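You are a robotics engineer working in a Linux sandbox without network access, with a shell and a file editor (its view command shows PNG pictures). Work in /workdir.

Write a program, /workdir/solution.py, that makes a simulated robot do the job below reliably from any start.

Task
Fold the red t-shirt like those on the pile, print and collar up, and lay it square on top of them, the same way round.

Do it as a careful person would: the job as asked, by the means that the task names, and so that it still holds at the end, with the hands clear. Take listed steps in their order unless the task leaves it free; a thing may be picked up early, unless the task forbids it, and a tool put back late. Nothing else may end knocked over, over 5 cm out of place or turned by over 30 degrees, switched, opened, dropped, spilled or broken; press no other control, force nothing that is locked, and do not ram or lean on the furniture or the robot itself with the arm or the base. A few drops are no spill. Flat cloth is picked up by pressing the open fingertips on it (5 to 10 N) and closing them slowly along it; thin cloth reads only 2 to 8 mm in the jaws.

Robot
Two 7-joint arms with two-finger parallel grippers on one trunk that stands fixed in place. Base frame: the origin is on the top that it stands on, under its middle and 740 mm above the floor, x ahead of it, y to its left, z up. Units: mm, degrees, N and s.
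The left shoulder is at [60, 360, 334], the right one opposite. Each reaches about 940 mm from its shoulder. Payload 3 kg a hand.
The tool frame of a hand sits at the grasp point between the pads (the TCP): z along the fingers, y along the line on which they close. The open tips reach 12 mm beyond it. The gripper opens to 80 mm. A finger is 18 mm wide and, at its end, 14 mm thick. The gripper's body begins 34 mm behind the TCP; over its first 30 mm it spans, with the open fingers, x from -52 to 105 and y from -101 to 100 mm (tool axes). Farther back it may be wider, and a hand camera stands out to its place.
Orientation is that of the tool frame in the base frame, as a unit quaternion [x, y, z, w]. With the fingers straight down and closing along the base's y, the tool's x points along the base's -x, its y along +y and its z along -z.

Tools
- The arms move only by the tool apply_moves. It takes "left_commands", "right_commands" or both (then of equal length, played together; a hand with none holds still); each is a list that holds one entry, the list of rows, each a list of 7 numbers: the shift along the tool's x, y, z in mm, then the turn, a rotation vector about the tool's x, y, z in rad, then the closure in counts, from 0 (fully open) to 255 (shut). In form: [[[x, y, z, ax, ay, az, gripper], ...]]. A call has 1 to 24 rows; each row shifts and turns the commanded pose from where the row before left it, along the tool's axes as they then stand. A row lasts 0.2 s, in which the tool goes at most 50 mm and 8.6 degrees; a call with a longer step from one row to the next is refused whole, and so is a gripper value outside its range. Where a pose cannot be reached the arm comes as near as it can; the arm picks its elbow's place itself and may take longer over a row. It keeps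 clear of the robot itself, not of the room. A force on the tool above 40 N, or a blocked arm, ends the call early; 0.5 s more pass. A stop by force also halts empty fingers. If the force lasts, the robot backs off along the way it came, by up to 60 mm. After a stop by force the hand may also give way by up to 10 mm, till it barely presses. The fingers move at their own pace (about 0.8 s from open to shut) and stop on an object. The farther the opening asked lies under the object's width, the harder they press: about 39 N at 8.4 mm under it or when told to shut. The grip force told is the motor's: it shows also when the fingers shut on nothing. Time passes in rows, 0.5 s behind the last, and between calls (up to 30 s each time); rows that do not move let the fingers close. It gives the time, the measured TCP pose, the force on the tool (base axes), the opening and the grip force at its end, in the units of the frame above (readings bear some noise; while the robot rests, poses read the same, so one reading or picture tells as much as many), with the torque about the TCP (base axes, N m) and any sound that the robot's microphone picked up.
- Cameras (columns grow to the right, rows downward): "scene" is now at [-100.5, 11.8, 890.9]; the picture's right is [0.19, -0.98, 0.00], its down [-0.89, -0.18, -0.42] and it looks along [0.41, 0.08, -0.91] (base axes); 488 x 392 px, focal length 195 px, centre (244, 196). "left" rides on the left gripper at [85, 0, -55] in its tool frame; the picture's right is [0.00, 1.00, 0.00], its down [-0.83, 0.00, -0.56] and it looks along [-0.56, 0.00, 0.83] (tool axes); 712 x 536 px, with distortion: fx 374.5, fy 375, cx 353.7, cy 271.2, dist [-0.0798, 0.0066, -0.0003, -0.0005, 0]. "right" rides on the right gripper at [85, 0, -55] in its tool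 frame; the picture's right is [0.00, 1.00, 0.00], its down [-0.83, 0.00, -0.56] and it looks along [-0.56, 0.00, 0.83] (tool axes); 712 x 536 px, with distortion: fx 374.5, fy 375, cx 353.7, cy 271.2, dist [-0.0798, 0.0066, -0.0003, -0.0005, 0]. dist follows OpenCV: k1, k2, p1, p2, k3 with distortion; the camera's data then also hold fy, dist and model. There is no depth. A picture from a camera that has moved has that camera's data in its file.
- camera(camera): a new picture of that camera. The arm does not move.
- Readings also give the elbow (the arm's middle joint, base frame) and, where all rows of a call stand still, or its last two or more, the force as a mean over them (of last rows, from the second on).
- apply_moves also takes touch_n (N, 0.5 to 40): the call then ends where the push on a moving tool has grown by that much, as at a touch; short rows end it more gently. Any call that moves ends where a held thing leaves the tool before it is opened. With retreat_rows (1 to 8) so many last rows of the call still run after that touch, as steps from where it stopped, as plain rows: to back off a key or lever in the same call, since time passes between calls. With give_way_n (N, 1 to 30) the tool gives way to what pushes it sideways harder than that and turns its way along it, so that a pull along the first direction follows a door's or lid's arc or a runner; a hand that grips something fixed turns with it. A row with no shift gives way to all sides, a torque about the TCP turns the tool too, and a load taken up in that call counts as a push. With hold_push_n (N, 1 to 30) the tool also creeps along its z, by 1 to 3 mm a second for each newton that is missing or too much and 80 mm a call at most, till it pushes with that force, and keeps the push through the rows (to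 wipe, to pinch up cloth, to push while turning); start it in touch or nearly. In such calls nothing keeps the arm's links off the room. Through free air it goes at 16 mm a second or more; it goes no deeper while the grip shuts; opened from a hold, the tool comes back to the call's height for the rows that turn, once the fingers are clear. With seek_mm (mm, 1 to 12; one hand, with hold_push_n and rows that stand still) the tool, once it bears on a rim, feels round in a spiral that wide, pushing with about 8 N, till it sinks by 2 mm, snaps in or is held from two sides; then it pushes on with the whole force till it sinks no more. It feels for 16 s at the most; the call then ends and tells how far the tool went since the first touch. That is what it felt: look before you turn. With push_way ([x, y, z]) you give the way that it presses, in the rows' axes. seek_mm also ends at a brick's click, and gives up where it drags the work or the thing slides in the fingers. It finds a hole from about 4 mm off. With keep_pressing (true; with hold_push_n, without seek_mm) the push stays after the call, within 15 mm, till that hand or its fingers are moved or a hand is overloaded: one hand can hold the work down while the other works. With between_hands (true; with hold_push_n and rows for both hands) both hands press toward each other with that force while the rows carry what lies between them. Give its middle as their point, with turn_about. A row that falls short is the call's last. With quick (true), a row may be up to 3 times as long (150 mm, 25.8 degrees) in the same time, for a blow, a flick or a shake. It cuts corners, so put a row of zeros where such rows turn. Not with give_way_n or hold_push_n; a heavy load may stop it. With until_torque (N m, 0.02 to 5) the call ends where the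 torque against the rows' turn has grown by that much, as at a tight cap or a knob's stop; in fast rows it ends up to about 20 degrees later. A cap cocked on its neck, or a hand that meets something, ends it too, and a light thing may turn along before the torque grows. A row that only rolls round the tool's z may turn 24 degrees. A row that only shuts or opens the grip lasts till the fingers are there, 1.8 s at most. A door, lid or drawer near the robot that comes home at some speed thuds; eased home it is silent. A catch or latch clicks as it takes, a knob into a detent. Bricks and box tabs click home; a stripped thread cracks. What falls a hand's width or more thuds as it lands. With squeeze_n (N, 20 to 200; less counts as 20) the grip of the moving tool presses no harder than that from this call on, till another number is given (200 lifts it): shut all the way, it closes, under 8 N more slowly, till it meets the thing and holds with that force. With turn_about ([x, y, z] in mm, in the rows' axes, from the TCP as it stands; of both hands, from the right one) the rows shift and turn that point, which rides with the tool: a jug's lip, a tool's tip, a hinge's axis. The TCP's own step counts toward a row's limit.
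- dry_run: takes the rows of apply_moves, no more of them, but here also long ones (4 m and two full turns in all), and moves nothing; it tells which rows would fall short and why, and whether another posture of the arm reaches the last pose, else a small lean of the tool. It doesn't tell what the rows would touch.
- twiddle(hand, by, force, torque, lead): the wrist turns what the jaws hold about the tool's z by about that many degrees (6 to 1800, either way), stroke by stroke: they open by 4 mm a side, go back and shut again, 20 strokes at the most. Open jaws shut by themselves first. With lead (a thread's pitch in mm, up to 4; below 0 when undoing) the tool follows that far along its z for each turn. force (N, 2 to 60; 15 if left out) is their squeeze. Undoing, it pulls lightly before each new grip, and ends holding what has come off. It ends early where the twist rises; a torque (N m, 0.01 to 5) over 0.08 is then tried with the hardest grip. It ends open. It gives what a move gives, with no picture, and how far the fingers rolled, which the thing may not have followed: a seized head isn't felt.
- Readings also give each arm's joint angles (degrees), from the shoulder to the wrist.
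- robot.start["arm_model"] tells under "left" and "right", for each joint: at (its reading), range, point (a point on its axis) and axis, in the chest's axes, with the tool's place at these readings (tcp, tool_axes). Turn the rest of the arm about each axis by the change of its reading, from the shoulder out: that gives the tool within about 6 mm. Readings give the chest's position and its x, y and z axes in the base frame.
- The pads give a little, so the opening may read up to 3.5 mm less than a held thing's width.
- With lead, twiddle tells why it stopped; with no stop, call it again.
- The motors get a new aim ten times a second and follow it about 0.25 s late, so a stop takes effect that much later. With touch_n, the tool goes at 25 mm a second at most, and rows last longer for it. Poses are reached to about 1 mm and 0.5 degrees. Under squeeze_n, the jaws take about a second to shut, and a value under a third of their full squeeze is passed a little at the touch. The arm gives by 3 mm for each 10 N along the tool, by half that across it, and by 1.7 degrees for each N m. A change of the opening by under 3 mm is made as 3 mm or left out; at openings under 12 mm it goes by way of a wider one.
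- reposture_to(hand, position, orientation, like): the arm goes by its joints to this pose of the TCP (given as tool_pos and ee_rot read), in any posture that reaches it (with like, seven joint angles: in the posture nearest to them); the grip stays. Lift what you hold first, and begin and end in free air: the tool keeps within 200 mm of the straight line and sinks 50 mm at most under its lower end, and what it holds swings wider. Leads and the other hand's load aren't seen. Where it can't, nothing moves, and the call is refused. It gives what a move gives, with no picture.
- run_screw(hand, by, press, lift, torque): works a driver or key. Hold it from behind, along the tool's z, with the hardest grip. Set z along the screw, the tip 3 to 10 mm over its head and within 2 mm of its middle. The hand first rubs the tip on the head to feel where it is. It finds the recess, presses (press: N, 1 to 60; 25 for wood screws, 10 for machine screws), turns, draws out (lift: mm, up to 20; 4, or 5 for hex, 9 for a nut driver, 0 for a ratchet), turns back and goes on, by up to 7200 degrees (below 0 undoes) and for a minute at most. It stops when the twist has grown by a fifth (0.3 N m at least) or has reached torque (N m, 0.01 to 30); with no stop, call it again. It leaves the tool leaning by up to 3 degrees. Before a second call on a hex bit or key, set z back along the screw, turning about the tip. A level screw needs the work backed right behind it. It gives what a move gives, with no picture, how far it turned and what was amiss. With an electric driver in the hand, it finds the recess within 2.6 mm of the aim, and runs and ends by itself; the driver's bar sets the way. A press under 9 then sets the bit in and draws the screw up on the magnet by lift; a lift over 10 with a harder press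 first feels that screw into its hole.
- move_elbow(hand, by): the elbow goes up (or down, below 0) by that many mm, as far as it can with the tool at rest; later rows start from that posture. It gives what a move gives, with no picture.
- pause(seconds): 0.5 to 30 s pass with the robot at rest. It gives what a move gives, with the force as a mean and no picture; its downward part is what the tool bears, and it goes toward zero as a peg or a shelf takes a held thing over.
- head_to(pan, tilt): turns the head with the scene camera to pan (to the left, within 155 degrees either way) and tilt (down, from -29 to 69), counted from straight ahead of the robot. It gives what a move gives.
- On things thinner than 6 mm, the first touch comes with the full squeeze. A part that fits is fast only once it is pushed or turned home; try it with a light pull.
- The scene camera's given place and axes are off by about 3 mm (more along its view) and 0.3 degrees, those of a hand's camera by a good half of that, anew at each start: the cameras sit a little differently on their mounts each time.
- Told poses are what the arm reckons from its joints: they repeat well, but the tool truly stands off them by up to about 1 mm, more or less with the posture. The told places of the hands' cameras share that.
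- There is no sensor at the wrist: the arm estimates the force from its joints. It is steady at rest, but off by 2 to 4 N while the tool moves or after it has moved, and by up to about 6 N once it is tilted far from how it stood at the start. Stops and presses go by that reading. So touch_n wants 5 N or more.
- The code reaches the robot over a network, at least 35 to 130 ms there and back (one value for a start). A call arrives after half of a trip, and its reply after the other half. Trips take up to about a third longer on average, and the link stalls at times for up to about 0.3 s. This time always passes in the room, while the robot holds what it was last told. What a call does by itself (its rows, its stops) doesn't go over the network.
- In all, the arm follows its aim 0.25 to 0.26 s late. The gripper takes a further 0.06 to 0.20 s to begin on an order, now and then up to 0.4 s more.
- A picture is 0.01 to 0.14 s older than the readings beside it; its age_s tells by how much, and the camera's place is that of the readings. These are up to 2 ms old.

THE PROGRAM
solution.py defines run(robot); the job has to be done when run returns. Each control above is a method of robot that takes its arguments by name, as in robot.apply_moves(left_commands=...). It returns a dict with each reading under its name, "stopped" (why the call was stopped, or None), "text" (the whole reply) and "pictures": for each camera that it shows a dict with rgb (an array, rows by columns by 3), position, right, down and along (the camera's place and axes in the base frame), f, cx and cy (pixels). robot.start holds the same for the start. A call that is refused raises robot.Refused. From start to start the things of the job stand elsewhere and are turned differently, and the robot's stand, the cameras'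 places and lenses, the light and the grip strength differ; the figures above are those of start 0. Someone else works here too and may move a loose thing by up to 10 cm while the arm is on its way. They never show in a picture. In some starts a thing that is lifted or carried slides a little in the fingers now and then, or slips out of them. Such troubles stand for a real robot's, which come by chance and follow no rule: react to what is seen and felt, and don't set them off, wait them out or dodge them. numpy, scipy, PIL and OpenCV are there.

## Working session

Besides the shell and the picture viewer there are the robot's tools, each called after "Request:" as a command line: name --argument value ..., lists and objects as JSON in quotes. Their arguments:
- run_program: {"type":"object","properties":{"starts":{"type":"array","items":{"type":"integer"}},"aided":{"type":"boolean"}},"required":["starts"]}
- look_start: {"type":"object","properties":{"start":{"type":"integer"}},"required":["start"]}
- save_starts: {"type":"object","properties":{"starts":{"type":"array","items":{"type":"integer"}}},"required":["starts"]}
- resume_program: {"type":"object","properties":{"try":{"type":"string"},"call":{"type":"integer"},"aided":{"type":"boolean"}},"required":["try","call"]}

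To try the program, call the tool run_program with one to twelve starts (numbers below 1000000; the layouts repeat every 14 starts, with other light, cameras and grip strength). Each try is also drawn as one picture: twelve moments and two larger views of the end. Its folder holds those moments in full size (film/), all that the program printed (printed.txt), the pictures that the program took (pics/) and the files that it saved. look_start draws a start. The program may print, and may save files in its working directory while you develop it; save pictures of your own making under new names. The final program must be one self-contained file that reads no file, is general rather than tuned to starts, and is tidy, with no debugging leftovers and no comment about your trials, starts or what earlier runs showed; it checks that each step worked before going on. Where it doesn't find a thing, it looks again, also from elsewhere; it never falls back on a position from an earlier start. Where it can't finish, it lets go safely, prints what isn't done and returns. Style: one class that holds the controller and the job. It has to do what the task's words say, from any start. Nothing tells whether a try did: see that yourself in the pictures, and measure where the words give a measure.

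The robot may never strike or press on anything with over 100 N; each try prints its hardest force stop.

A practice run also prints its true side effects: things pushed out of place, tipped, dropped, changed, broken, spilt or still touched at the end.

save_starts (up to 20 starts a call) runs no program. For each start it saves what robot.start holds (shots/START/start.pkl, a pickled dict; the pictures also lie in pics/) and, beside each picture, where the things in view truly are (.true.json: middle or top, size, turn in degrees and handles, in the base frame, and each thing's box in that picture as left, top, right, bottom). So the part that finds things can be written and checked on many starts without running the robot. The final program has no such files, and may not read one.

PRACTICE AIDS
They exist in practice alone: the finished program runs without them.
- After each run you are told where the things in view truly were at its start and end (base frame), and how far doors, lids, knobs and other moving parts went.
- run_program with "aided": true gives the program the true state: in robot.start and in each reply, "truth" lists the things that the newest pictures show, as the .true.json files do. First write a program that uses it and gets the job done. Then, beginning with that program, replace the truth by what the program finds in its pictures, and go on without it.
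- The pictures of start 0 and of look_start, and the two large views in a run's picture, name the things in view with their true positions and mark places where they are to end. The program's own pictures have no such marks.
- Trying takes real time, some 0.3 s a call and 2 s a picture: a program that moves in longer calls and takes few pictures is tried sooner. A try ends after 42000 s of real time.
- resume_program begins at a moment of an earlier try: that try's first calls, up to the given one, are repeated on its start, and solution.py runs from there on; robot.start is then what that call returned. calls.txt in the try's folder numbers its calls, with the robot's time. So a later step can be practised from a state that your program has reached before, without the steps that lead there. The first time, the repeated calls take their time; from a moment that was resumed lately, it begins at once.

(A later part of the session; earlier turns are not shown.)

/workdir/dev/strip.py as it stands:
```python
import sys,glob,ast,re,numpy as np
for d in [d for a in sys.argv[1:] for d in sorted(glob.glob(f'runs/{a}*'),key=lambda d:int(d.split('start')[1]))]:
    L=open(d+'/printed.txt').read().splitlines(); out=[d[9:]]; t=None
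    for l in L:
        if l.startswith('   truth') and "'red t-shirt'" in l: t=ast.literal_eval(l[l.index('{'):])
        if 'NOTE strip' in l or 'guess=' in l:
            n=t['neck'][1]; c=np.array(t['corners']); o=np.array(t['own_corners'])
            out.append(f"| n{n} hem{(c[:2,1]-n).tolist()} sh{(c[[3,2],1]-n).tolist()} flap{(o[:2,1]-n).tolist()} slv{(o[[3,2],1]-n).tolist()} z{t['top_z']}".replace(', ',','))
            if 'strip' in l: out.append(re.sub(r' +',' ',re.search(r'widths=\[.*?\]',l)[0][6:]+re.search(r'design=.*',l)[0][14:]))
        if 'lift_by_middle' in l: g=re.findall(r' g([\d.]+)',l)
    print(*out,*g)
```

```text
truly, at the end (base frame, mm): red t-shirt middle [328.0, 455.0, 75.0], its own corners (two of the hem, then the upper outer ends) [[244.0, 430.0, 68.0], [244.0, 456.0, 72.0], [298.0, 395.0, 78.0], [280.0, 437.0, 72.0]], the middle of its top edge [215.0, 442.0, 64.0], 27% lying open; folded red t-shirt middle [311.0, 451.0, 52.0], turned 99.0 degrees; folded red t-shirt middle [305.0, 452.0, 31.0], turned 100.0 degrees; folded red t-shirt middle [300.0, 444.0, 10.0], turned 98.0 degrees
 98}
  NOTE score=0.8299999833106995 design=[35.2 -0.5] yaw=-2.0
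[113.5 917s] press_on:157 l: [327,449,136] F[0,0,1] g80.1 j[-29,-13,12,165,1,46,-8] ex74 | 
[115.7 952s] press_on:158 l: [327,450,85] F[-5,-1,16] g79.8 j[-30,-2,12,165,-3,34,-6] ex129 | 
[116.6 973s] press_on:159 l: [328,450,85] F[-4,-1,10] g79.8 j[-30,-2,12,165,-3,35,-6] ex128 | 
[118.3 1010s] post:581 l: [315,458,86] F[3,-2,6] g80.1 j[-31,-4,11,167,-2,35,-3] ex121 | 
[120.2 1025s] inspect:525 l: [364,463,346] F[1,-1,1] g80.1 j[-28,-25,8,139,2,90,-2] ex14 | 
   truth left {'name': 'red t-shirt','centre': [328,455,75],'corners': [[434,386,81],[414,553,77],[206,529,70],[241,347,71]],'top_z': 98,'own_corners': [[244,430,68],[244,456,72],[298,395,78],[280,437,72]],'lies_open': 0.27,'neck': [215,442,64]}
   truth left {'name': 'folded red t-shirt','centre': [311,451,52],'yaw': 99}
  NOTE score=0.75 design=[29.5  7.5] yaw=-1.5
==============================================================================================================================================================================================================================================================================================================================================================================================================================================================================================================================================================================================================================================================================================================================================================================================================================================================================================================================================================================================================================================================================================================================================================================================================================================================================================================================================================================================================================================================================================================================================================================================================================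==================================

start 144: the program ran to its end; ended at 125 s after 67 calls; force stops 0; side effects: none; picture: runs/020_start144/film.png
truly, at the start (base frame, mm): red t-shirt middle [279.0, 17.0, 2.0], its own corners (two of the hem, then the upper outer ends) [[547.0, -81.0, 2.0], [458.0, 240.0, 2.0], [101.0, 230.0, 3.0], [236.0, -256.0, 3.0]], the middle of its top edge [84.0, -37.0, 2.0], 100% lying open; folded red t-shirt middle [292.0, 472.0, 52.0], turned 122.0 degrees; folded red t-shirt middle [287.0, 480.0, 31.0], turned 123.0 degrees; folded red t-shirt middle [285.0, 472.0, 10.0], turned 120.0 degrees
truly, at the end (base frame, mm): red t-shirt middle [302.0, 487.0, 74.0], its own corners (two of the hem, then the upper outer ends) [[256.0, 420.0, 70.0], [224.0, 459.0, 72.0], [273.0, 422.0, 87.0], [242.0, 476.0, 74.0]], the middle of its top edge [206.0, 421.0, 64.0], 30% lying open; folded red t-shirt middle [287.0, 473.0, 52.0], turned 123.0 degrees; folded red t-shirt middle [281.0, 480.0, 31.0], turned 124.0 degrees; folded red t-shirt middle [280.0, 472.0, 10.0], turned 122.0 degrees
99999809265137 design=[33.7 -2.5] yaw=-3.0
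[118.1 985s] press_on:157 l: [302,481,135] F[0,0,3] g79.8 j[-24,-14,-4,167,1,46,5] ex59 | 
[120.2 1017s] press_on:158 l: [305,482,84] OFF[1,1,4],0 F[-4,-4,19] g79.8 j[-23,-3,-5,167,4,34,3] ex119 | 
[121.2 1035s] press_on:159 l: [305,482,84] F[-5,-2,10] g79.8 j[-23,-3,-5,166,4,34,3] ex119 | 
[122.8 1060s] post:581 l: [289,484,85] F[2,-1,5] g79.8 j[-24,-5,-6,169,4,33,5] ex106 | 
[124.8 1069s] inspect:525 l: [341,497,344] F[-1,0,0] g79.8 j[-21,-26,-4,140,-1,90,2] ex-0 | 
   truth left {'name': 'red t-shirt','centre': [302,487,74],'corners': [[436,475,85],[337,607,85],[154,506,70],[271,348,69]],'top_z': 94,'own_corners': [[256,420,70],[224,459,72],[273,422,87],[242,476,74]],'lies_open': 0.3,'neck': [206,421,64]}
   truth left {'name': 'folded red t-shirt','centre': [287,473,52],'yaw': 123}
  NOTE score=0.6299999952316284 design=[26.2  5.2] yaw=0.0
========================================================================================================================================================================================================================================================================================================================================================================================================================================================================================================================================================================================================================================================================================================================================================================================================================================================================================================================================================================================================================================================================================================================================================================================================================================================================================================================================================================================================================================================================================================================================================================================================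========================================================

start 145: the program ran to its end; ended at 134 s after 67 calls; force stops 0; side effects: none; picture: runs/020_start145/film.png
truly, at the start (base frame, mm): red t-shirt middle [286.0, 2.0, 2.0], its own corners (two of the hem, then the upper outer ends) [[533.0, -141.0, 2.0], [500.0, 191.0, 2.0], [147.0, 242.0, 3.0], [196.0, -260.0, 3.0]], the middle of its top edge [84.0, -17.0, 2.0], 100% lying open; folded red t-shirt middle [324.0, 521.0, 52.0], turned 82.0 degrees; folded red t-shirt middle [321.0, 533.0, 31.0], turned 83.0 degrees; folded red t-shirt middle [315.0, 530.0, 10.0], turned 81.0 degrees
truly, at the end (base frame, mm): red t-shirt middle [335.0, 531.0, 75.0], its own corners (two of the hem, then the upper outer ends) [[242.0, 515.0, 72.0], [261.0, 562.0, 77.0], [269.0, 505.0, 80.0], [276.0, 556.0, 81.0]], the middle of its top edge [228.0, 541.0, 64.0], 29% lying open; folded red t-shirt middle [320.0, 525.0, 52.0], turned 84.0 degrees; folded red t-shirt middle [317.0, 536.0, 31.0], turned 85.0 degrees; folded red t-shirt middle [311.0, 532.0, 10.0], turned 82.0 degrees
e=0.699999988079071 design=[39.8  0.5] yaw=-2.5
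[126.0 968s] press_on:157 l: [338,521,138] F[0,0,0] g78.1 j[-22,-8,-5,160,-14,45,-20] ex91 | 
[128.2 996s] press_on:158 l: [338,522,85] F[-2,0,6] g78.1 j[-22,2,-5,160,-17,35,-18] ex144 | 
[129.4 1019s] press_on:159 l: [338,522,85] F[-1,0,7] g78.1 j[-22,2,-5,160,-17,34,-18] ex144 | 
[131.0 1045s] post:581 l: [328,533,85] F[2,-2,6] g78.1 j[-24,2,-7,160,-16,34,-17] ex141 | 
[133.4 1058s] inspect:525 l: [368,552,348] F[0,0,-1] g78.1 j[-26,-17,-6,132,-1,90,1] ex44 | 
   truth left {'name': 'red t-shirt','centre': [335,531,75],'corners': [[442,603,76],[241,638,67],[233,436,68],[423,434,82]],'top_z': 95,'own_corners': [[242,515,72],[261,562,77],[269,505,80],[276,556,81]],'lies_open': 0.29,'neck': [228,541,64]}
   truth left {'name': 'folded red t-shirt','centre': [320,525,52],'yaw': 84}
  NOTE score=0.5699999928474426 design=[29.4  9.2] yaw=-1.0
=============================================================================================================================================================================================================================================================================================================================================================================================================================================================================================================================================================================================================================================================================================================================================================================================================================================================================================================================================================================================================================================================================================================================================================================================================================================================================================================================================================================================================================================================================================================================================================================================================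===================================================

start 146: the program ran to its end; ended at 127 s after 67 calls; force stops 0; side effects: none; picture: runs/020_start146/film.png
truly, at the start (base frame, mm): red t-shirt middle [314.0, 23.0, 2.0], its own corners (two of the hem, then the upper outer ends) [[549.0, -139.0, 2.0], [542.0, 194.0, 2.0], [194.0, 273.0, 3.0], [205.0, -232.0, 3.0]], the middle of its top edge [111.0, 19.0, 2.0], 100% lying open; folded red t-shirt middle [371.0, 461.0, 52.0], turned 87.0 degrees; folded red t-shirt middle [367.0, 469.0, 31.0], turned 88.0 degrees; folded red t-shirt middle [362.0, 465.0, 10.0], turned 86.0 degrees
truly, at the end (base frame, mm): red t-shirt middle [374.0, 469.0, 74.0], its own corners (two of the hem, then the upper outer ends) [[279.0, 445.0, 71.0], [286.0, 506.0, 71.0], [310.0, 431.0, 81.0], [313.0, 479.0, 80.0]], the middle of its top edge [268.0, 465.0, 64.0], 29% lying open; folded red t-shirt middle [366.0, 466.0, 52.0], turned 89.0 degrees; folded red t-shirt middle [361.0, 473.0, 31.0], turned 91.0 degrees; folded red t-shirt middle [357.0, 469.0, 10.0], turned 88.0 degrees
 87}
  NOTE score=0.699999988079071 design=[35.2  1.1] yaw=0.5
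[120.4 936s] press_on:157 l: [383,464,138] F[1,4,0] g80.0 j[-19,-4,4,155,-7,48,-12] ex116 | 
[122.6 964s] press_on:158 l: [384,464,85] F[0,1,8] g80.0 j[-20,5,3,156,-9,37,-9] ex164 | 
[123.6 982s] press_on:159 l: [384,464,85] F[0,1,7] g80.0 j[-20,5,3,156,-9,37,-9] ex164 | 
[125.1 1016s] post:581 l: [372,475,85] F[1,-1,5] g80.0 j[-21,4,2,156,-8,37,-8] ex159 | 
[127.1 1029s] inspect:525 l: [419,480,347] F[-1,2,-1] g80.0 j[-20,-14,2,129,0,90,0] ex65 | 
   truth left {'name': 'red t-shirt','centre': [374,469,74],'corners': [[475,386,79],[474,557,76],[270,569,74],[285,369,64]],'top_z': 95,'own_corners': [[279,445,71],[286,506,71],[310,431,81],[313,479,80]],'lies_open': 0.29,'neck': [268,465,64]}
   truth left {'name': 'folded red t-shirt','centre': [366,466,52],'yaw': 89}
  NOTE score=0.5899999737739563 design=[25.8  9.6] yaw=3.0
============================================================================================================================================================================================================================================================================================================================================================================================================================================================================================================================================================================================================================================================================================================================================================================================================================================================================================================================================================================================================================================================================================================================================================================================================================================================================================================================================================================================================================================================================================================================================================================================================================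====================================

start 147: the program ran to its end; ended at 133 s after 66 calls; force stops 0; side effects: none; picture: runs/020_start147/film.png
truly, at the start (base frame, mm): red t-shirt middle [272.0, 2.0, 2.0], its own corners (two of the hem, then the upper outer ends) [[499.0, -170.0, 2.0], [507.0, 163.0, 2.0], [163.0, 257.0, 3.0], [152.0, -247.0, 3.0]], the middle of its top edge [69.0, 7.0, 2.0], 100% lying open; folded red t-shirt middle [376.0, 391.0, 52.0], turned 64.0 degrees; folded red t-shirt middle [378.0, 395.0, 31.0], turned 65.0 degrees; folded red t-shirt middle [371.0, 391.0, 10.0], turned 63.0 degrees
truly, at the end (base frame, mm): red t-shirt middle [382.0, 383.0, 75.0], its own corners (two of the hem, then the upper outer ends) [[294.0, 410.0, 70.0], [315.0, 439.0, 67.0], [310.0, 362.0, 79.0], [348.0, 393.0, 75.0]], the middle of its top edge [284.0, 433.0, 64.0], 28% lying open; folded red t-shirt middle [376.0, 392.0, 52.0], turned 65.0 degrees; folded red t-shirt middle [377.0, 397.0, 31.0], turned 66.0 degrees; folded red t-shirt middle [370.0, 393.0, 10.0], turned 63.0 degrees
=0.8199999928474426 design=[33.7 -5.5] yaw=-0.5
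[126.0 1022s] press_on:157 l: [386,383,142] F[1,1,1] g78.1 j[-27,-9,27,158,-5,46,-22] ex99 | 
[128.2 1038s] press_on:158 l: [386,384,88] F[1,0,3] g78.1 j[-29,3,26,158,-17,37,-13] ex156 | 
[129.3 1051s] press_on:159 l: [385,384,87] F[2,-1,4] g78.1 j[-29,3,26,158,-17,36,-13] ex157 | 
[130.7 1070s] post:581 l: [381,398,86] F[0,-3,4] g78.4 j[-30,3,25,159,-15,36,-13] ex155 | 
[132.8 1080s] inspect:525 l: [426,394,352] F[0,1,-2] g78.1 j[-29,-18,22,130,4,91,-5] ex56 | 
   truth left {'name': 'red t-shirt','centre': [382,383,75],'corners': [[508,416,76],[331,515,69],[253,343,74],[435,263,82]],'top_z': 97,'own_corners': [[294,410,70],[315,439,67],[310,362,79],[348,393,75]],'lies_open': 0.28,'neck': [284,433,64]}
   truth left {'name': 'folded red t-shirt','centre': [376,392,52],'yaw': 65}
  NOTE score=0.6700000166893005 design=[27.8  0. ] yaw=-1.5
=============================================================================================================================================================================================================================================================================================================================================================================================================================================================================================================================================================================================================================================================================================================================================================================================================================================================================================================================================================================================================================================================================================================================================================================================================================================================================================================================================================================================================================================================================================================================================================================================================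===================================================

start 148: the program crashed; ended at 83 s after 43 calls; force stops 0; side effects: kids tee is still touched; picture: runs/020_start148/film.png
truly, at the start (base frame, mm): red t-shirt middle [289.0, -25.0, 2.0], its own corners (two of the hem, then the upper outer ends) [[523.0, -188.0, 2.0], [518.0, 145.0, 2.0], [170.0, 225.0, 3.0], [178.0, -279.0, 3.0]], the middle of its top edge [86.0, -28.0, 2.0], 100% lying open; folded red t-shirt middle [337.0, 457.0, 52.0], turned 82.0 degrees; folded red t-shirt middle [335.0, 469.0, 31.0], turned 83.0 degrees; folded red t-shirt middle [329.0, 466.0, 10.0], turned 80.0 degrees
truly, at the end (base frame, mm): red t-shirt middle [337.0, -81.0, 17.0], its own corners (two of the hem, then the upper outer ends) [[512.0, -91.0, 2.0], [514.0, -64.0, 1.0], [253.0, -118.0, 4.0], [255.0, -18.0, 1.0]], the middle of its top edge [171.0, -82.0, 2.0], 41% lying open
==================================================================================================================================================================================================================================================================================================================================================================================================================================================================================================================================================================================================================================================================================================================================================================================================================================================================================================================================================================================================================================================================================================================================================================================================================================================================================================================================================================================================================================================================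=================================================================================================================================================================
Traceback (most recent call last):
  File "solution.py", line 589, in run
    try: ShirtFolder(robot).run()
         ~~~~~~~~~~~~~~~~~~~~~~^^
  File "solution.py", line 520, in run
    self.lift_by_middle()
    ~~~~~~~~~~~~~~~~~~~^^
  File "solution.py", line 476, in lift_by_middle
    self.travel(hands_at(90), hands_at(250, ahead=40, tilt=P['tilt']), step=20)
    ~~~~~~~~~~~^^^^^^^^^^^^^^^^^^^^^^^^^^^^^^^^^^^^^^^^^^^^^^^^^^^^^^^^^^^^^^^^
  File "solution.py", line 144, in travel
    raise RuntimeError(f"a move was stopped ({self.state['stopped']})")
RuntimeError: a move was stopped (stopped in row 5 (left hand): the arm was blocked (arm near the other arm); the commanded pose is now the measured one)

start 150: the program crashed; ended at 0 s after 0 calls; force stops 0; side effects: none; picture: runs/020_start150/film.png
truly, at the start (base frame, mm): red t-shirt middle [288.0, -27.0, 2.0], its own corners (two of the hem, then the upper outer ends) [[558.0, -118.0, 2.0], [461.0, 200.0, 2.0], [105.0, 181.0, 3.0], [253.0, -302.0, 3.0]], the middle of its top edge [94.0, -86.0, 2.0], 100% lying open
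truly, at the end (base frame, mm): red t-shirt middle [288.0, -27.0, 2.0], its own corners (two of the hem, then the upper outer ends) [[558.0, -118.0, 2.0], [461.0, 200.0, 2.0], [105.0, 181.0, 3.0], [253.0, -302.0, 3.0]], the middle of its top edge [94.0, -86.0, 2.0], 100% lying open
Traceback (most recent call last):
  File "solution.py", line 587, in run
    c=[x for x in t if x['name'].startswith('folded')][0]['centre']
      ~~~~~~~~~~~~~~~~~~~~~~~~~~~~~~~~~~~~~~~~~~~~~~~~^^^
IndexError: list index out of range

start 152: the program ran to its end; ended at 129 s after 65 calls; force stops 0; side effects: none; picture: runs/020_start152/film.png
truly, at the start (base frame, mm): red t-shirt middle [280.0, -14.0, 2.0], its own corners (two of the hem, then the upper outer ends) [[549.0, -108.0, 2.0], [455.0, 212.0, 2.0], [98.0, 196.0, 2.0], [242.0, -288.0, 3.0]], the middle of its top edge [86.0, -71.0, 2.0], 100% lying open; folded red t-shirt middle [367.0, 382.0, 52.0], turned 123.0 degrees; folded red t-shirt middle [361.0, 390.0, 31.0], turned 124.0 degrees; folded red t-shirt middle [360.0, 382.0, 10.0], turned 121.0 degrees
truly, at the end (base frame, mm): red t-shirt middle [371.0, 392.0, 74.0], its own corners (two of the hem, then the upper outer ends) [[310.0, 324.0, 68.0], [284.0, 371.0, 69.0], [342.0, 330.0, 76.0], [329.0, 387.0, 73.0]], the middle of its top edge [275.0, 327.0, 64.0], 29% lying open; folded red t-shirt middle [359.0, 383.0, 52.0], turned 125.0 degrees; folded red t-shirt middle [354.0, 390.0, 31.0], turned 126.0 degrees; folded red t-shirt middle [353.0, 382.0, 10.0], turned 124.0 degrees
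 NOTE score=0.7099999785423279 design=[32.1 -3.9] yaw=-3.0
[122.0 1017s] press_on:157 l: [376,392,137] F[-3,2,0] g79.8 j[-14,-8,5,160,11,46,16] ex97 | 
[124.2 1041s] press_on:158 l: [378,392,84] F[-3,1,11] g79.9 j[-13,2,5,160,13,35,14] ex154 | 
[125.3 1056s] press_on:159 l: [378,392,85] F[-3,1,8] g79.9 j[-13,2,5,160,13,35,14] ex154 | 
[126.9 1078s] post:581 l: [362,394,85] F[0,0,6] g79.9 j[-14,0,5,162,16,34,16] ex143 | 
[129.1 1088s] inspect:525 l: [417,388,345] F[1,2,-1] g79.8 j[-9,-18,4,133,1,90,-1] ex44 | 
   truth left {'name': 'red t-shirt','centre': [371,392,74],'corners': [[504,383,74],[397,516,80],[227,402,80],[346,258,61]],'top_z': 94,'own_corners': [[310,324,68],[284,371,69],[342,330,76],[329,387,73]],'lies_open': 0.29,'neck': [275,327,64]}
   truth left {'name': 'folded red t-shirt','centre': [359,383,52],'yaw': 125}
  NOTE score=0.5600000023841858 design=[24.8  3.8] yaw=0.0
=============================================================================================================================================================================================================================================================================================================================================================================================================================================================================================================================================================================================================================================================================================================================================================================================================================================================================================================================================================================================================================================================================================================================================================================================================================================================================================================================================================================================================================================================================================================================================================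===================================================================================================

start 153: the program ran to its end; ended at 127 s after 67 calls; force stops 0; side effects: none; picture: runs/020_start153/film.png
truly, at the start (base frame, mm): red t-shirt middle [302.0, -14.0, 2.0], its own corners (two of the hem, then the upper outer ends) [[531.0, -183.0, 2.0], [535.0, 150.0, 2.0], [190.0, 240.0, 3.0], [186.0, -264.0, 2.0]], the middle of its top edge [99.0, -11.0, 2.0], 100% lying open; folded red t-shirt middle [383.0, 417.0, 52.0], turned 87.0 degrees; folded red t-shirt middle [379.0, 425.0, 31.0], turned 88.0 degrees; folded red t-shirt middle [374.0, 422.0, 10.0], turned 85.0 degrees
truly, at the end (base frame, mm): red t-shirt middle [390.0, 428.0, 75.0], its own corners (two of the hem, then the upper outer ends) [[328.0, 394.0, 69.0], [318.0, 485.0, 66.0], [326.0, 396.0, 79.0], [331.0, 443.0, 68.0]], the middle of its top edge [282.0, 438.0, 64.0], 29% lying open; folded red t-shirt middle [380.0, 420.0, 52.0], turned 88.0 degrees; folded red t-shirt middle [376.0, 428.0, 31.0], turned 89.0 degrees; folded red t-shirt middle [371.0, 424.0, 10.0], turned 87.0 degrees
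.6000000238418579 design=[31.1  5.1] yaw=-3.0
[120.3 994s] press_on:157 l: [395,419,135] F[1,1,0] g80.0 j[-17,-4,8,154,-3,47,-6] ex122 | 
[122.5 1024s] press_on:158 l: [396,420,84] OFF[0,1,4],0 F[-3,0,16] g80.0 j[-17,6,8,155,-6,38,-4] ex170 | 
[123.5 1039s] press_on:159 l: [396,420,84] F[-3,0,9] g80.0 j[-17,5,8,155,-6,38,-4] ex170 | 
[125.0 1061s] post:581 l: [387,430,85] F[2,-2,6] g80.0 j[-18,4,6,156,-5,37,-3] ex164 | 
[127.2 1070s] inspect:525 l: [434,430,343] F[1,1,0] g80.0 j[-17,-14,6,129,1,89,-1] ex68 | 
   truth left {'name': 'red t-shirt','centre': [390,428,75],'corners': [[490,341,79],[488,513,72],[277,520,82],[304,316,65]],'top_z': 98,'own_corners': [[328,394,69],[318,485,66],[326,396,79],[331,443,68]],'lies_open': 0.29,'neck': [282,438,64]}
   truth left {'name': 'folded red t-shirt','centre': [380,420,52],'yaw': 88}
  NOTE score=0.5400000214576721 design=[22.1 13.7] yaw=-1.5
=============================================================================================================================================================================================================================================================================================================================================================================================================================================================================================================================================================================================================================================================================================================================================================================================================================================================================================================================================================================================================================================================================================================================================================================================================================================================================================================================================================================================================================================================================================================================================================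===================================================================================================
```

```bash
cd /workdir; (K=1 python3 dev/ev.py 020 | sed 's/ corners/c/'; K=2 python3 dev/ev.py 020| sed 's/ corners/b/'; K=3 python3 dev/ev.py 020| sed 's/ corners/a/') | sort | cut -c10-; python3 dev/strip.py 020 | cut -d'|' -f1,3
```

```text
140a [[114,84,75],[-90,98,67],[-81,-104,71],[112,-90,85]] hem [[-63,-21],[-65,26]] neck [-95,-6] mid [16,0] top 97 0.29
140b [[115,86,68],[-90,98,67],[-81,-104,71],[115,-90,81]] hem [[-63,-21],[-65,26]] neck [-95,-6] mid [17,0] top 96 0.29
140c [[110,91,71],[-94,101,64],[-82,-103,73],[112,-85,87]] hem [[-66,-22],[-66,27]] neck [-98,-5] mid [14,2] top 95 0.3
141a [[124,75,84],[-83,96,70],[-87,-91,65],[118,-94,83]] hem [[-74,-29],[-68,25]] neck [-96,-1] mid [21,-7] top 96 0.3
141b [[125,76,80],[-84,96,70],[-87,-92,65],[120,-95,79]] hem [[-74,-29],[-68,25]] neck [-96,-1] mid [21,-7] top 95 0.3
141c [[117,85,80],[-90,98,69],[-88,-89,66],[115,-86,86]] hem [[-77,-27],[-73,27]] neck [-100,1] mid [16,-1] top 94 0.29
142a [[114,-91,81],[123,69,83],[-77,102,68],[-87,-92,70]] hem [[-45,-24],[-57,18]] neck [-93,8] mid [24,-6] top 103 0.28
142b [[119,-92,70],[124,72,74],[-77,101,68],[-87,-92,70]] hem [[-45,-24],[-57,18]] neck [-92,7] mid [24,-6] top 100 0.29
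142c [[117,-80,74],[112,85,76],[-92,104,67],[-89,-89,70]] hem [[-51,-20],[-65,23]] neck [-97,9] mid [17,2] top 97 0.29
143a [[110,-90,84],[123,76,82],[-87,88,71],[-83,-96,70]] hem [[-66,-13],[-61,11]] neck [-93,3] mid [21,-5] top 100 0.27
143b [[113,-92,78],[125,77,76],[-88,87,71],[-83,-95,71]] hem [[-66,-13],[-61,11]] neck [-92,2] mid [22,-6] top 100 0.27
143c [[111,-83,81],[118,85,77],[-92,93,70],[-85,-92,71]] hem [[-69,-10],[-65,15]] neck [-96,6] mid [17,1] top 98 0.27
144a [[127,-82,80],[125,74,90],[-83,99,71],[-82,-97,66]] hem [[-51,-30],[-54,20]] neck [-93,1] mid [26,-2] top 101 0.3
144b [[129,-89,81],[126,75,83],[-82,100,71],[-82,-97,67]] hem [[-51,-30],[-55,20]] neck [-93,1] mid [27,-3] top 97 0.3
144c [[126,-79,85],[115,85,85],[-94,100,70],[-81,-96,69]] hem [[-55,-28],[-60,23]] neck [-96,1] mid [20,4] top 94 0.3
145a [[123,77,83],[-74,106,63],[-76,-100,67],[109,-87,88]] hem [[-72,-21],[-52,26]] neck [-88,5] mid [21,1] top 106 0.28
145b [[125,80,73],[-73,106,64],[-76,-100,67],[115,-89,78]] hem [[-72,-21],[-52,26]] neck [-88,5] mid [21,1] top 96 0.29
145c [[113,90,76],[-90,104,67],[-77,-98,68],[112,-80,82]] hem [[-77,-18],[-63,31]] neck [-93,6] mid [14,8] top 95 0.29
146a [[115,80,81],[-89,96,77],[-78,-100,64],[113,-82,84]] hem [[-82,-24],[-72,35]] neck [-88,-6] mid [15,-4] top 103 0.28
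146b [[118,81,74],[-89,96,78],[-78,-100,64],[113,-90,75]] hem [[-82,-24],[-72,35]] neck [-88,-6] mid [15,-4] top 96 0.29
146c [[110,-78,79],[106,93,76],[-98,101,74],[-79,-98,64]] hem [[-87,-23],[-81,39]] neck [-98,-3] mid [8,3] top 95 0.29
147a [[111,74,80],[-90,88,72],[-90,-98,71],[108,-94,81]] hem [[-81,-19],[-72,16]] neck [-99,-3] mid [11,-8] top 98 0.27
147b [[113,73,75],[-90,88,72],[-90,-98,71],[111,-95,77]] hem [[-81,-19],[-72,16]] neck [-99,-3] mid [11,-8] top 98 0.27
147c [[109,78,76],[-93,92,69],[-91,-96,74],[108,-92,82]] hem [[-82,-18],[-75,17]] neck [-101,-2] mid [9,-6] top 97 0.28
148a [[308,-593,2],[262,-263,2],[-94,-228,2],[-23,-724,2]] hem [[308,-593],[262,-263]] neck [-146,-487] mid [56,-460] top 7 1.0
148b [[306,-604,12],[273,-350,2],[-81,-311,2],[-108,-662,7]] hem [[297,-539],[273,-350]] neck [-132,-574] mid [62,-516] top 21 0.79
148c [[307,-582,12],[279,-415,9],[-134,-483,23],[-109,-649,8]] hem [[292,-508],[288,-483]] neck [-130,-563] mid [65,-534] top 24 0.52
152c [[119,-83,74],[107,87,80],[-97,91,80],[-82,-95,61]] hem [[-74,-20],[-68,33]] neck [-101,2] mid [15,0] top 94 0.29
153c [[113,-75,79],[105,97,72],[-106,96,82],[-72,-107,65]] hem [[-51,-28],[-64,63]] neck [-99,15] mid [10,8] top 98 0.29
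start140 | n-87 hem[-83,95] sh[-93,81] flap[-13,33] slv[57,-50] z25 =[180.7 177.4 174.1] -1.9] yaw=0.16 6.1 7.2
start141 | n-86 hem[-87,95] sh[-88,85] flap[-20,31] slv[61,-48] z21 =[178.9 177.9 176.9] -4.1] yaw=0.34 5.9 7.0
start142 | n-74 hem[72,82] sh[-102,-89] flap[-31,5] slv[60,-51] z23 =[177.3 173.1 168.9] -2.3] yaw=0.69 6.5 5.3
start143 | n-75 hem[-95,83] sh[-89,84] flap[-27,25] slv[63,-53] z22 =[173.4 173.5 173.7] -1.3] yaw=0.38 7.3 7.8
start144 | n-82 hem[-90,92] sh[-89,83] flap[-19,30] slv[65,-43] z26 =[177.4 175.6 173.7] -4.1] yaw=0.44 6.1 7.2
start145 | n-84 hem[-90,85] sh[-89,81] flap[-19,16] slv[59,-45] z25 =[182.4 175.4 168.4] -2.8] yaw=0.28 6.2 5.9
start146 | n-76 hem[-99,83] sh[-89,82] flap[-28,20] slv[54,-49] z22 =[175. 173.8 172.5] -0.4] yaw=-0.05 5.1 6.7
start147 | n-73 hem[73,80] sh[-101,-87] flap[-31,7] slv[60,-49] z23 =[174.8 172.6 170.3] -0.5] yaw=-0.28 6.7 6.4
start148 | n-82 hem[-80,89] sh[-89,79] flap[-5,21] slv[63,-37] z24 =[179.5 171.2 162.8] -6. ] yaw=-0.42
start150
start152 | n-84 hem[-87,96] sh[-81,82] flap[-16,35] slv[65,-40] z25 =[175. 176.7 178.5] -4.9] yaw=0.55 6.2 6.9
start153 | n-72 hem[-101,84] sh[-98,76] flap[-31,22] slv[40,-43] z23 =[178.3 177.9 177.6] 2.2] yaw=-1.1 7.4 6.2/workdir/dev/ev.py:22: RuntimeWarning: divide by zero encountered in scalar divide
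  im=np.clip(im*(190/np.percentile(im[150:250,150:250,2],60)),0,255).astype(np.uint8)
/workdir/dev/ev.py:22: RuntimeWarning: invalid value encountered in multiply
  im=np.clip(im*(190/np.percentile(im[150:250,150:250,2],60)),0,255).astype(np.uint8)
/workdir/dev/ev.py:22: RuntimeWarning: invalid value encountered in cast
  im=np.clip(im*(190/np.percentile(im[150:250,150:250,2],60)),0,255).astype(np.uint8)
Traceback (most recent call last):
  File "/workdir/dev/ev.py", line 18, in <module>
    p=load(fs[-K]); k=1.25; N=400
           ~~^^^^
IndexError: list index out of range
/workdir/dev/ev.py:22: RuntimeWarning: divide by zero encountered in scalar divide
  im=np.clip(im*(190/np.percentile(im[150:250,150:250,2],60)),0,255).astype(np.uint8)
/workdir/dev/ev.py:22: RuntimeWarning: invalid value encountered in multiply
  im=np.clip(im*(190/np.percentile(im[150:250,150:250,2],60)),0,255).astype(np.uint8)
/workdir/dev/ev.py:22: RuntimeWarning: invalid value encountered in cast
  im=np.clip(im*(190/np.percentile(im[150:250,150:250,2],60)),0,255).astype(np.uint8)
Traceback (most recent call last):
  File "/workdir/dev/ev.py", line 18, in <module>
    p=load(fs[-K]); k=1.25; N=400
           ~~^^^^
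IndexError: list index out of range
```

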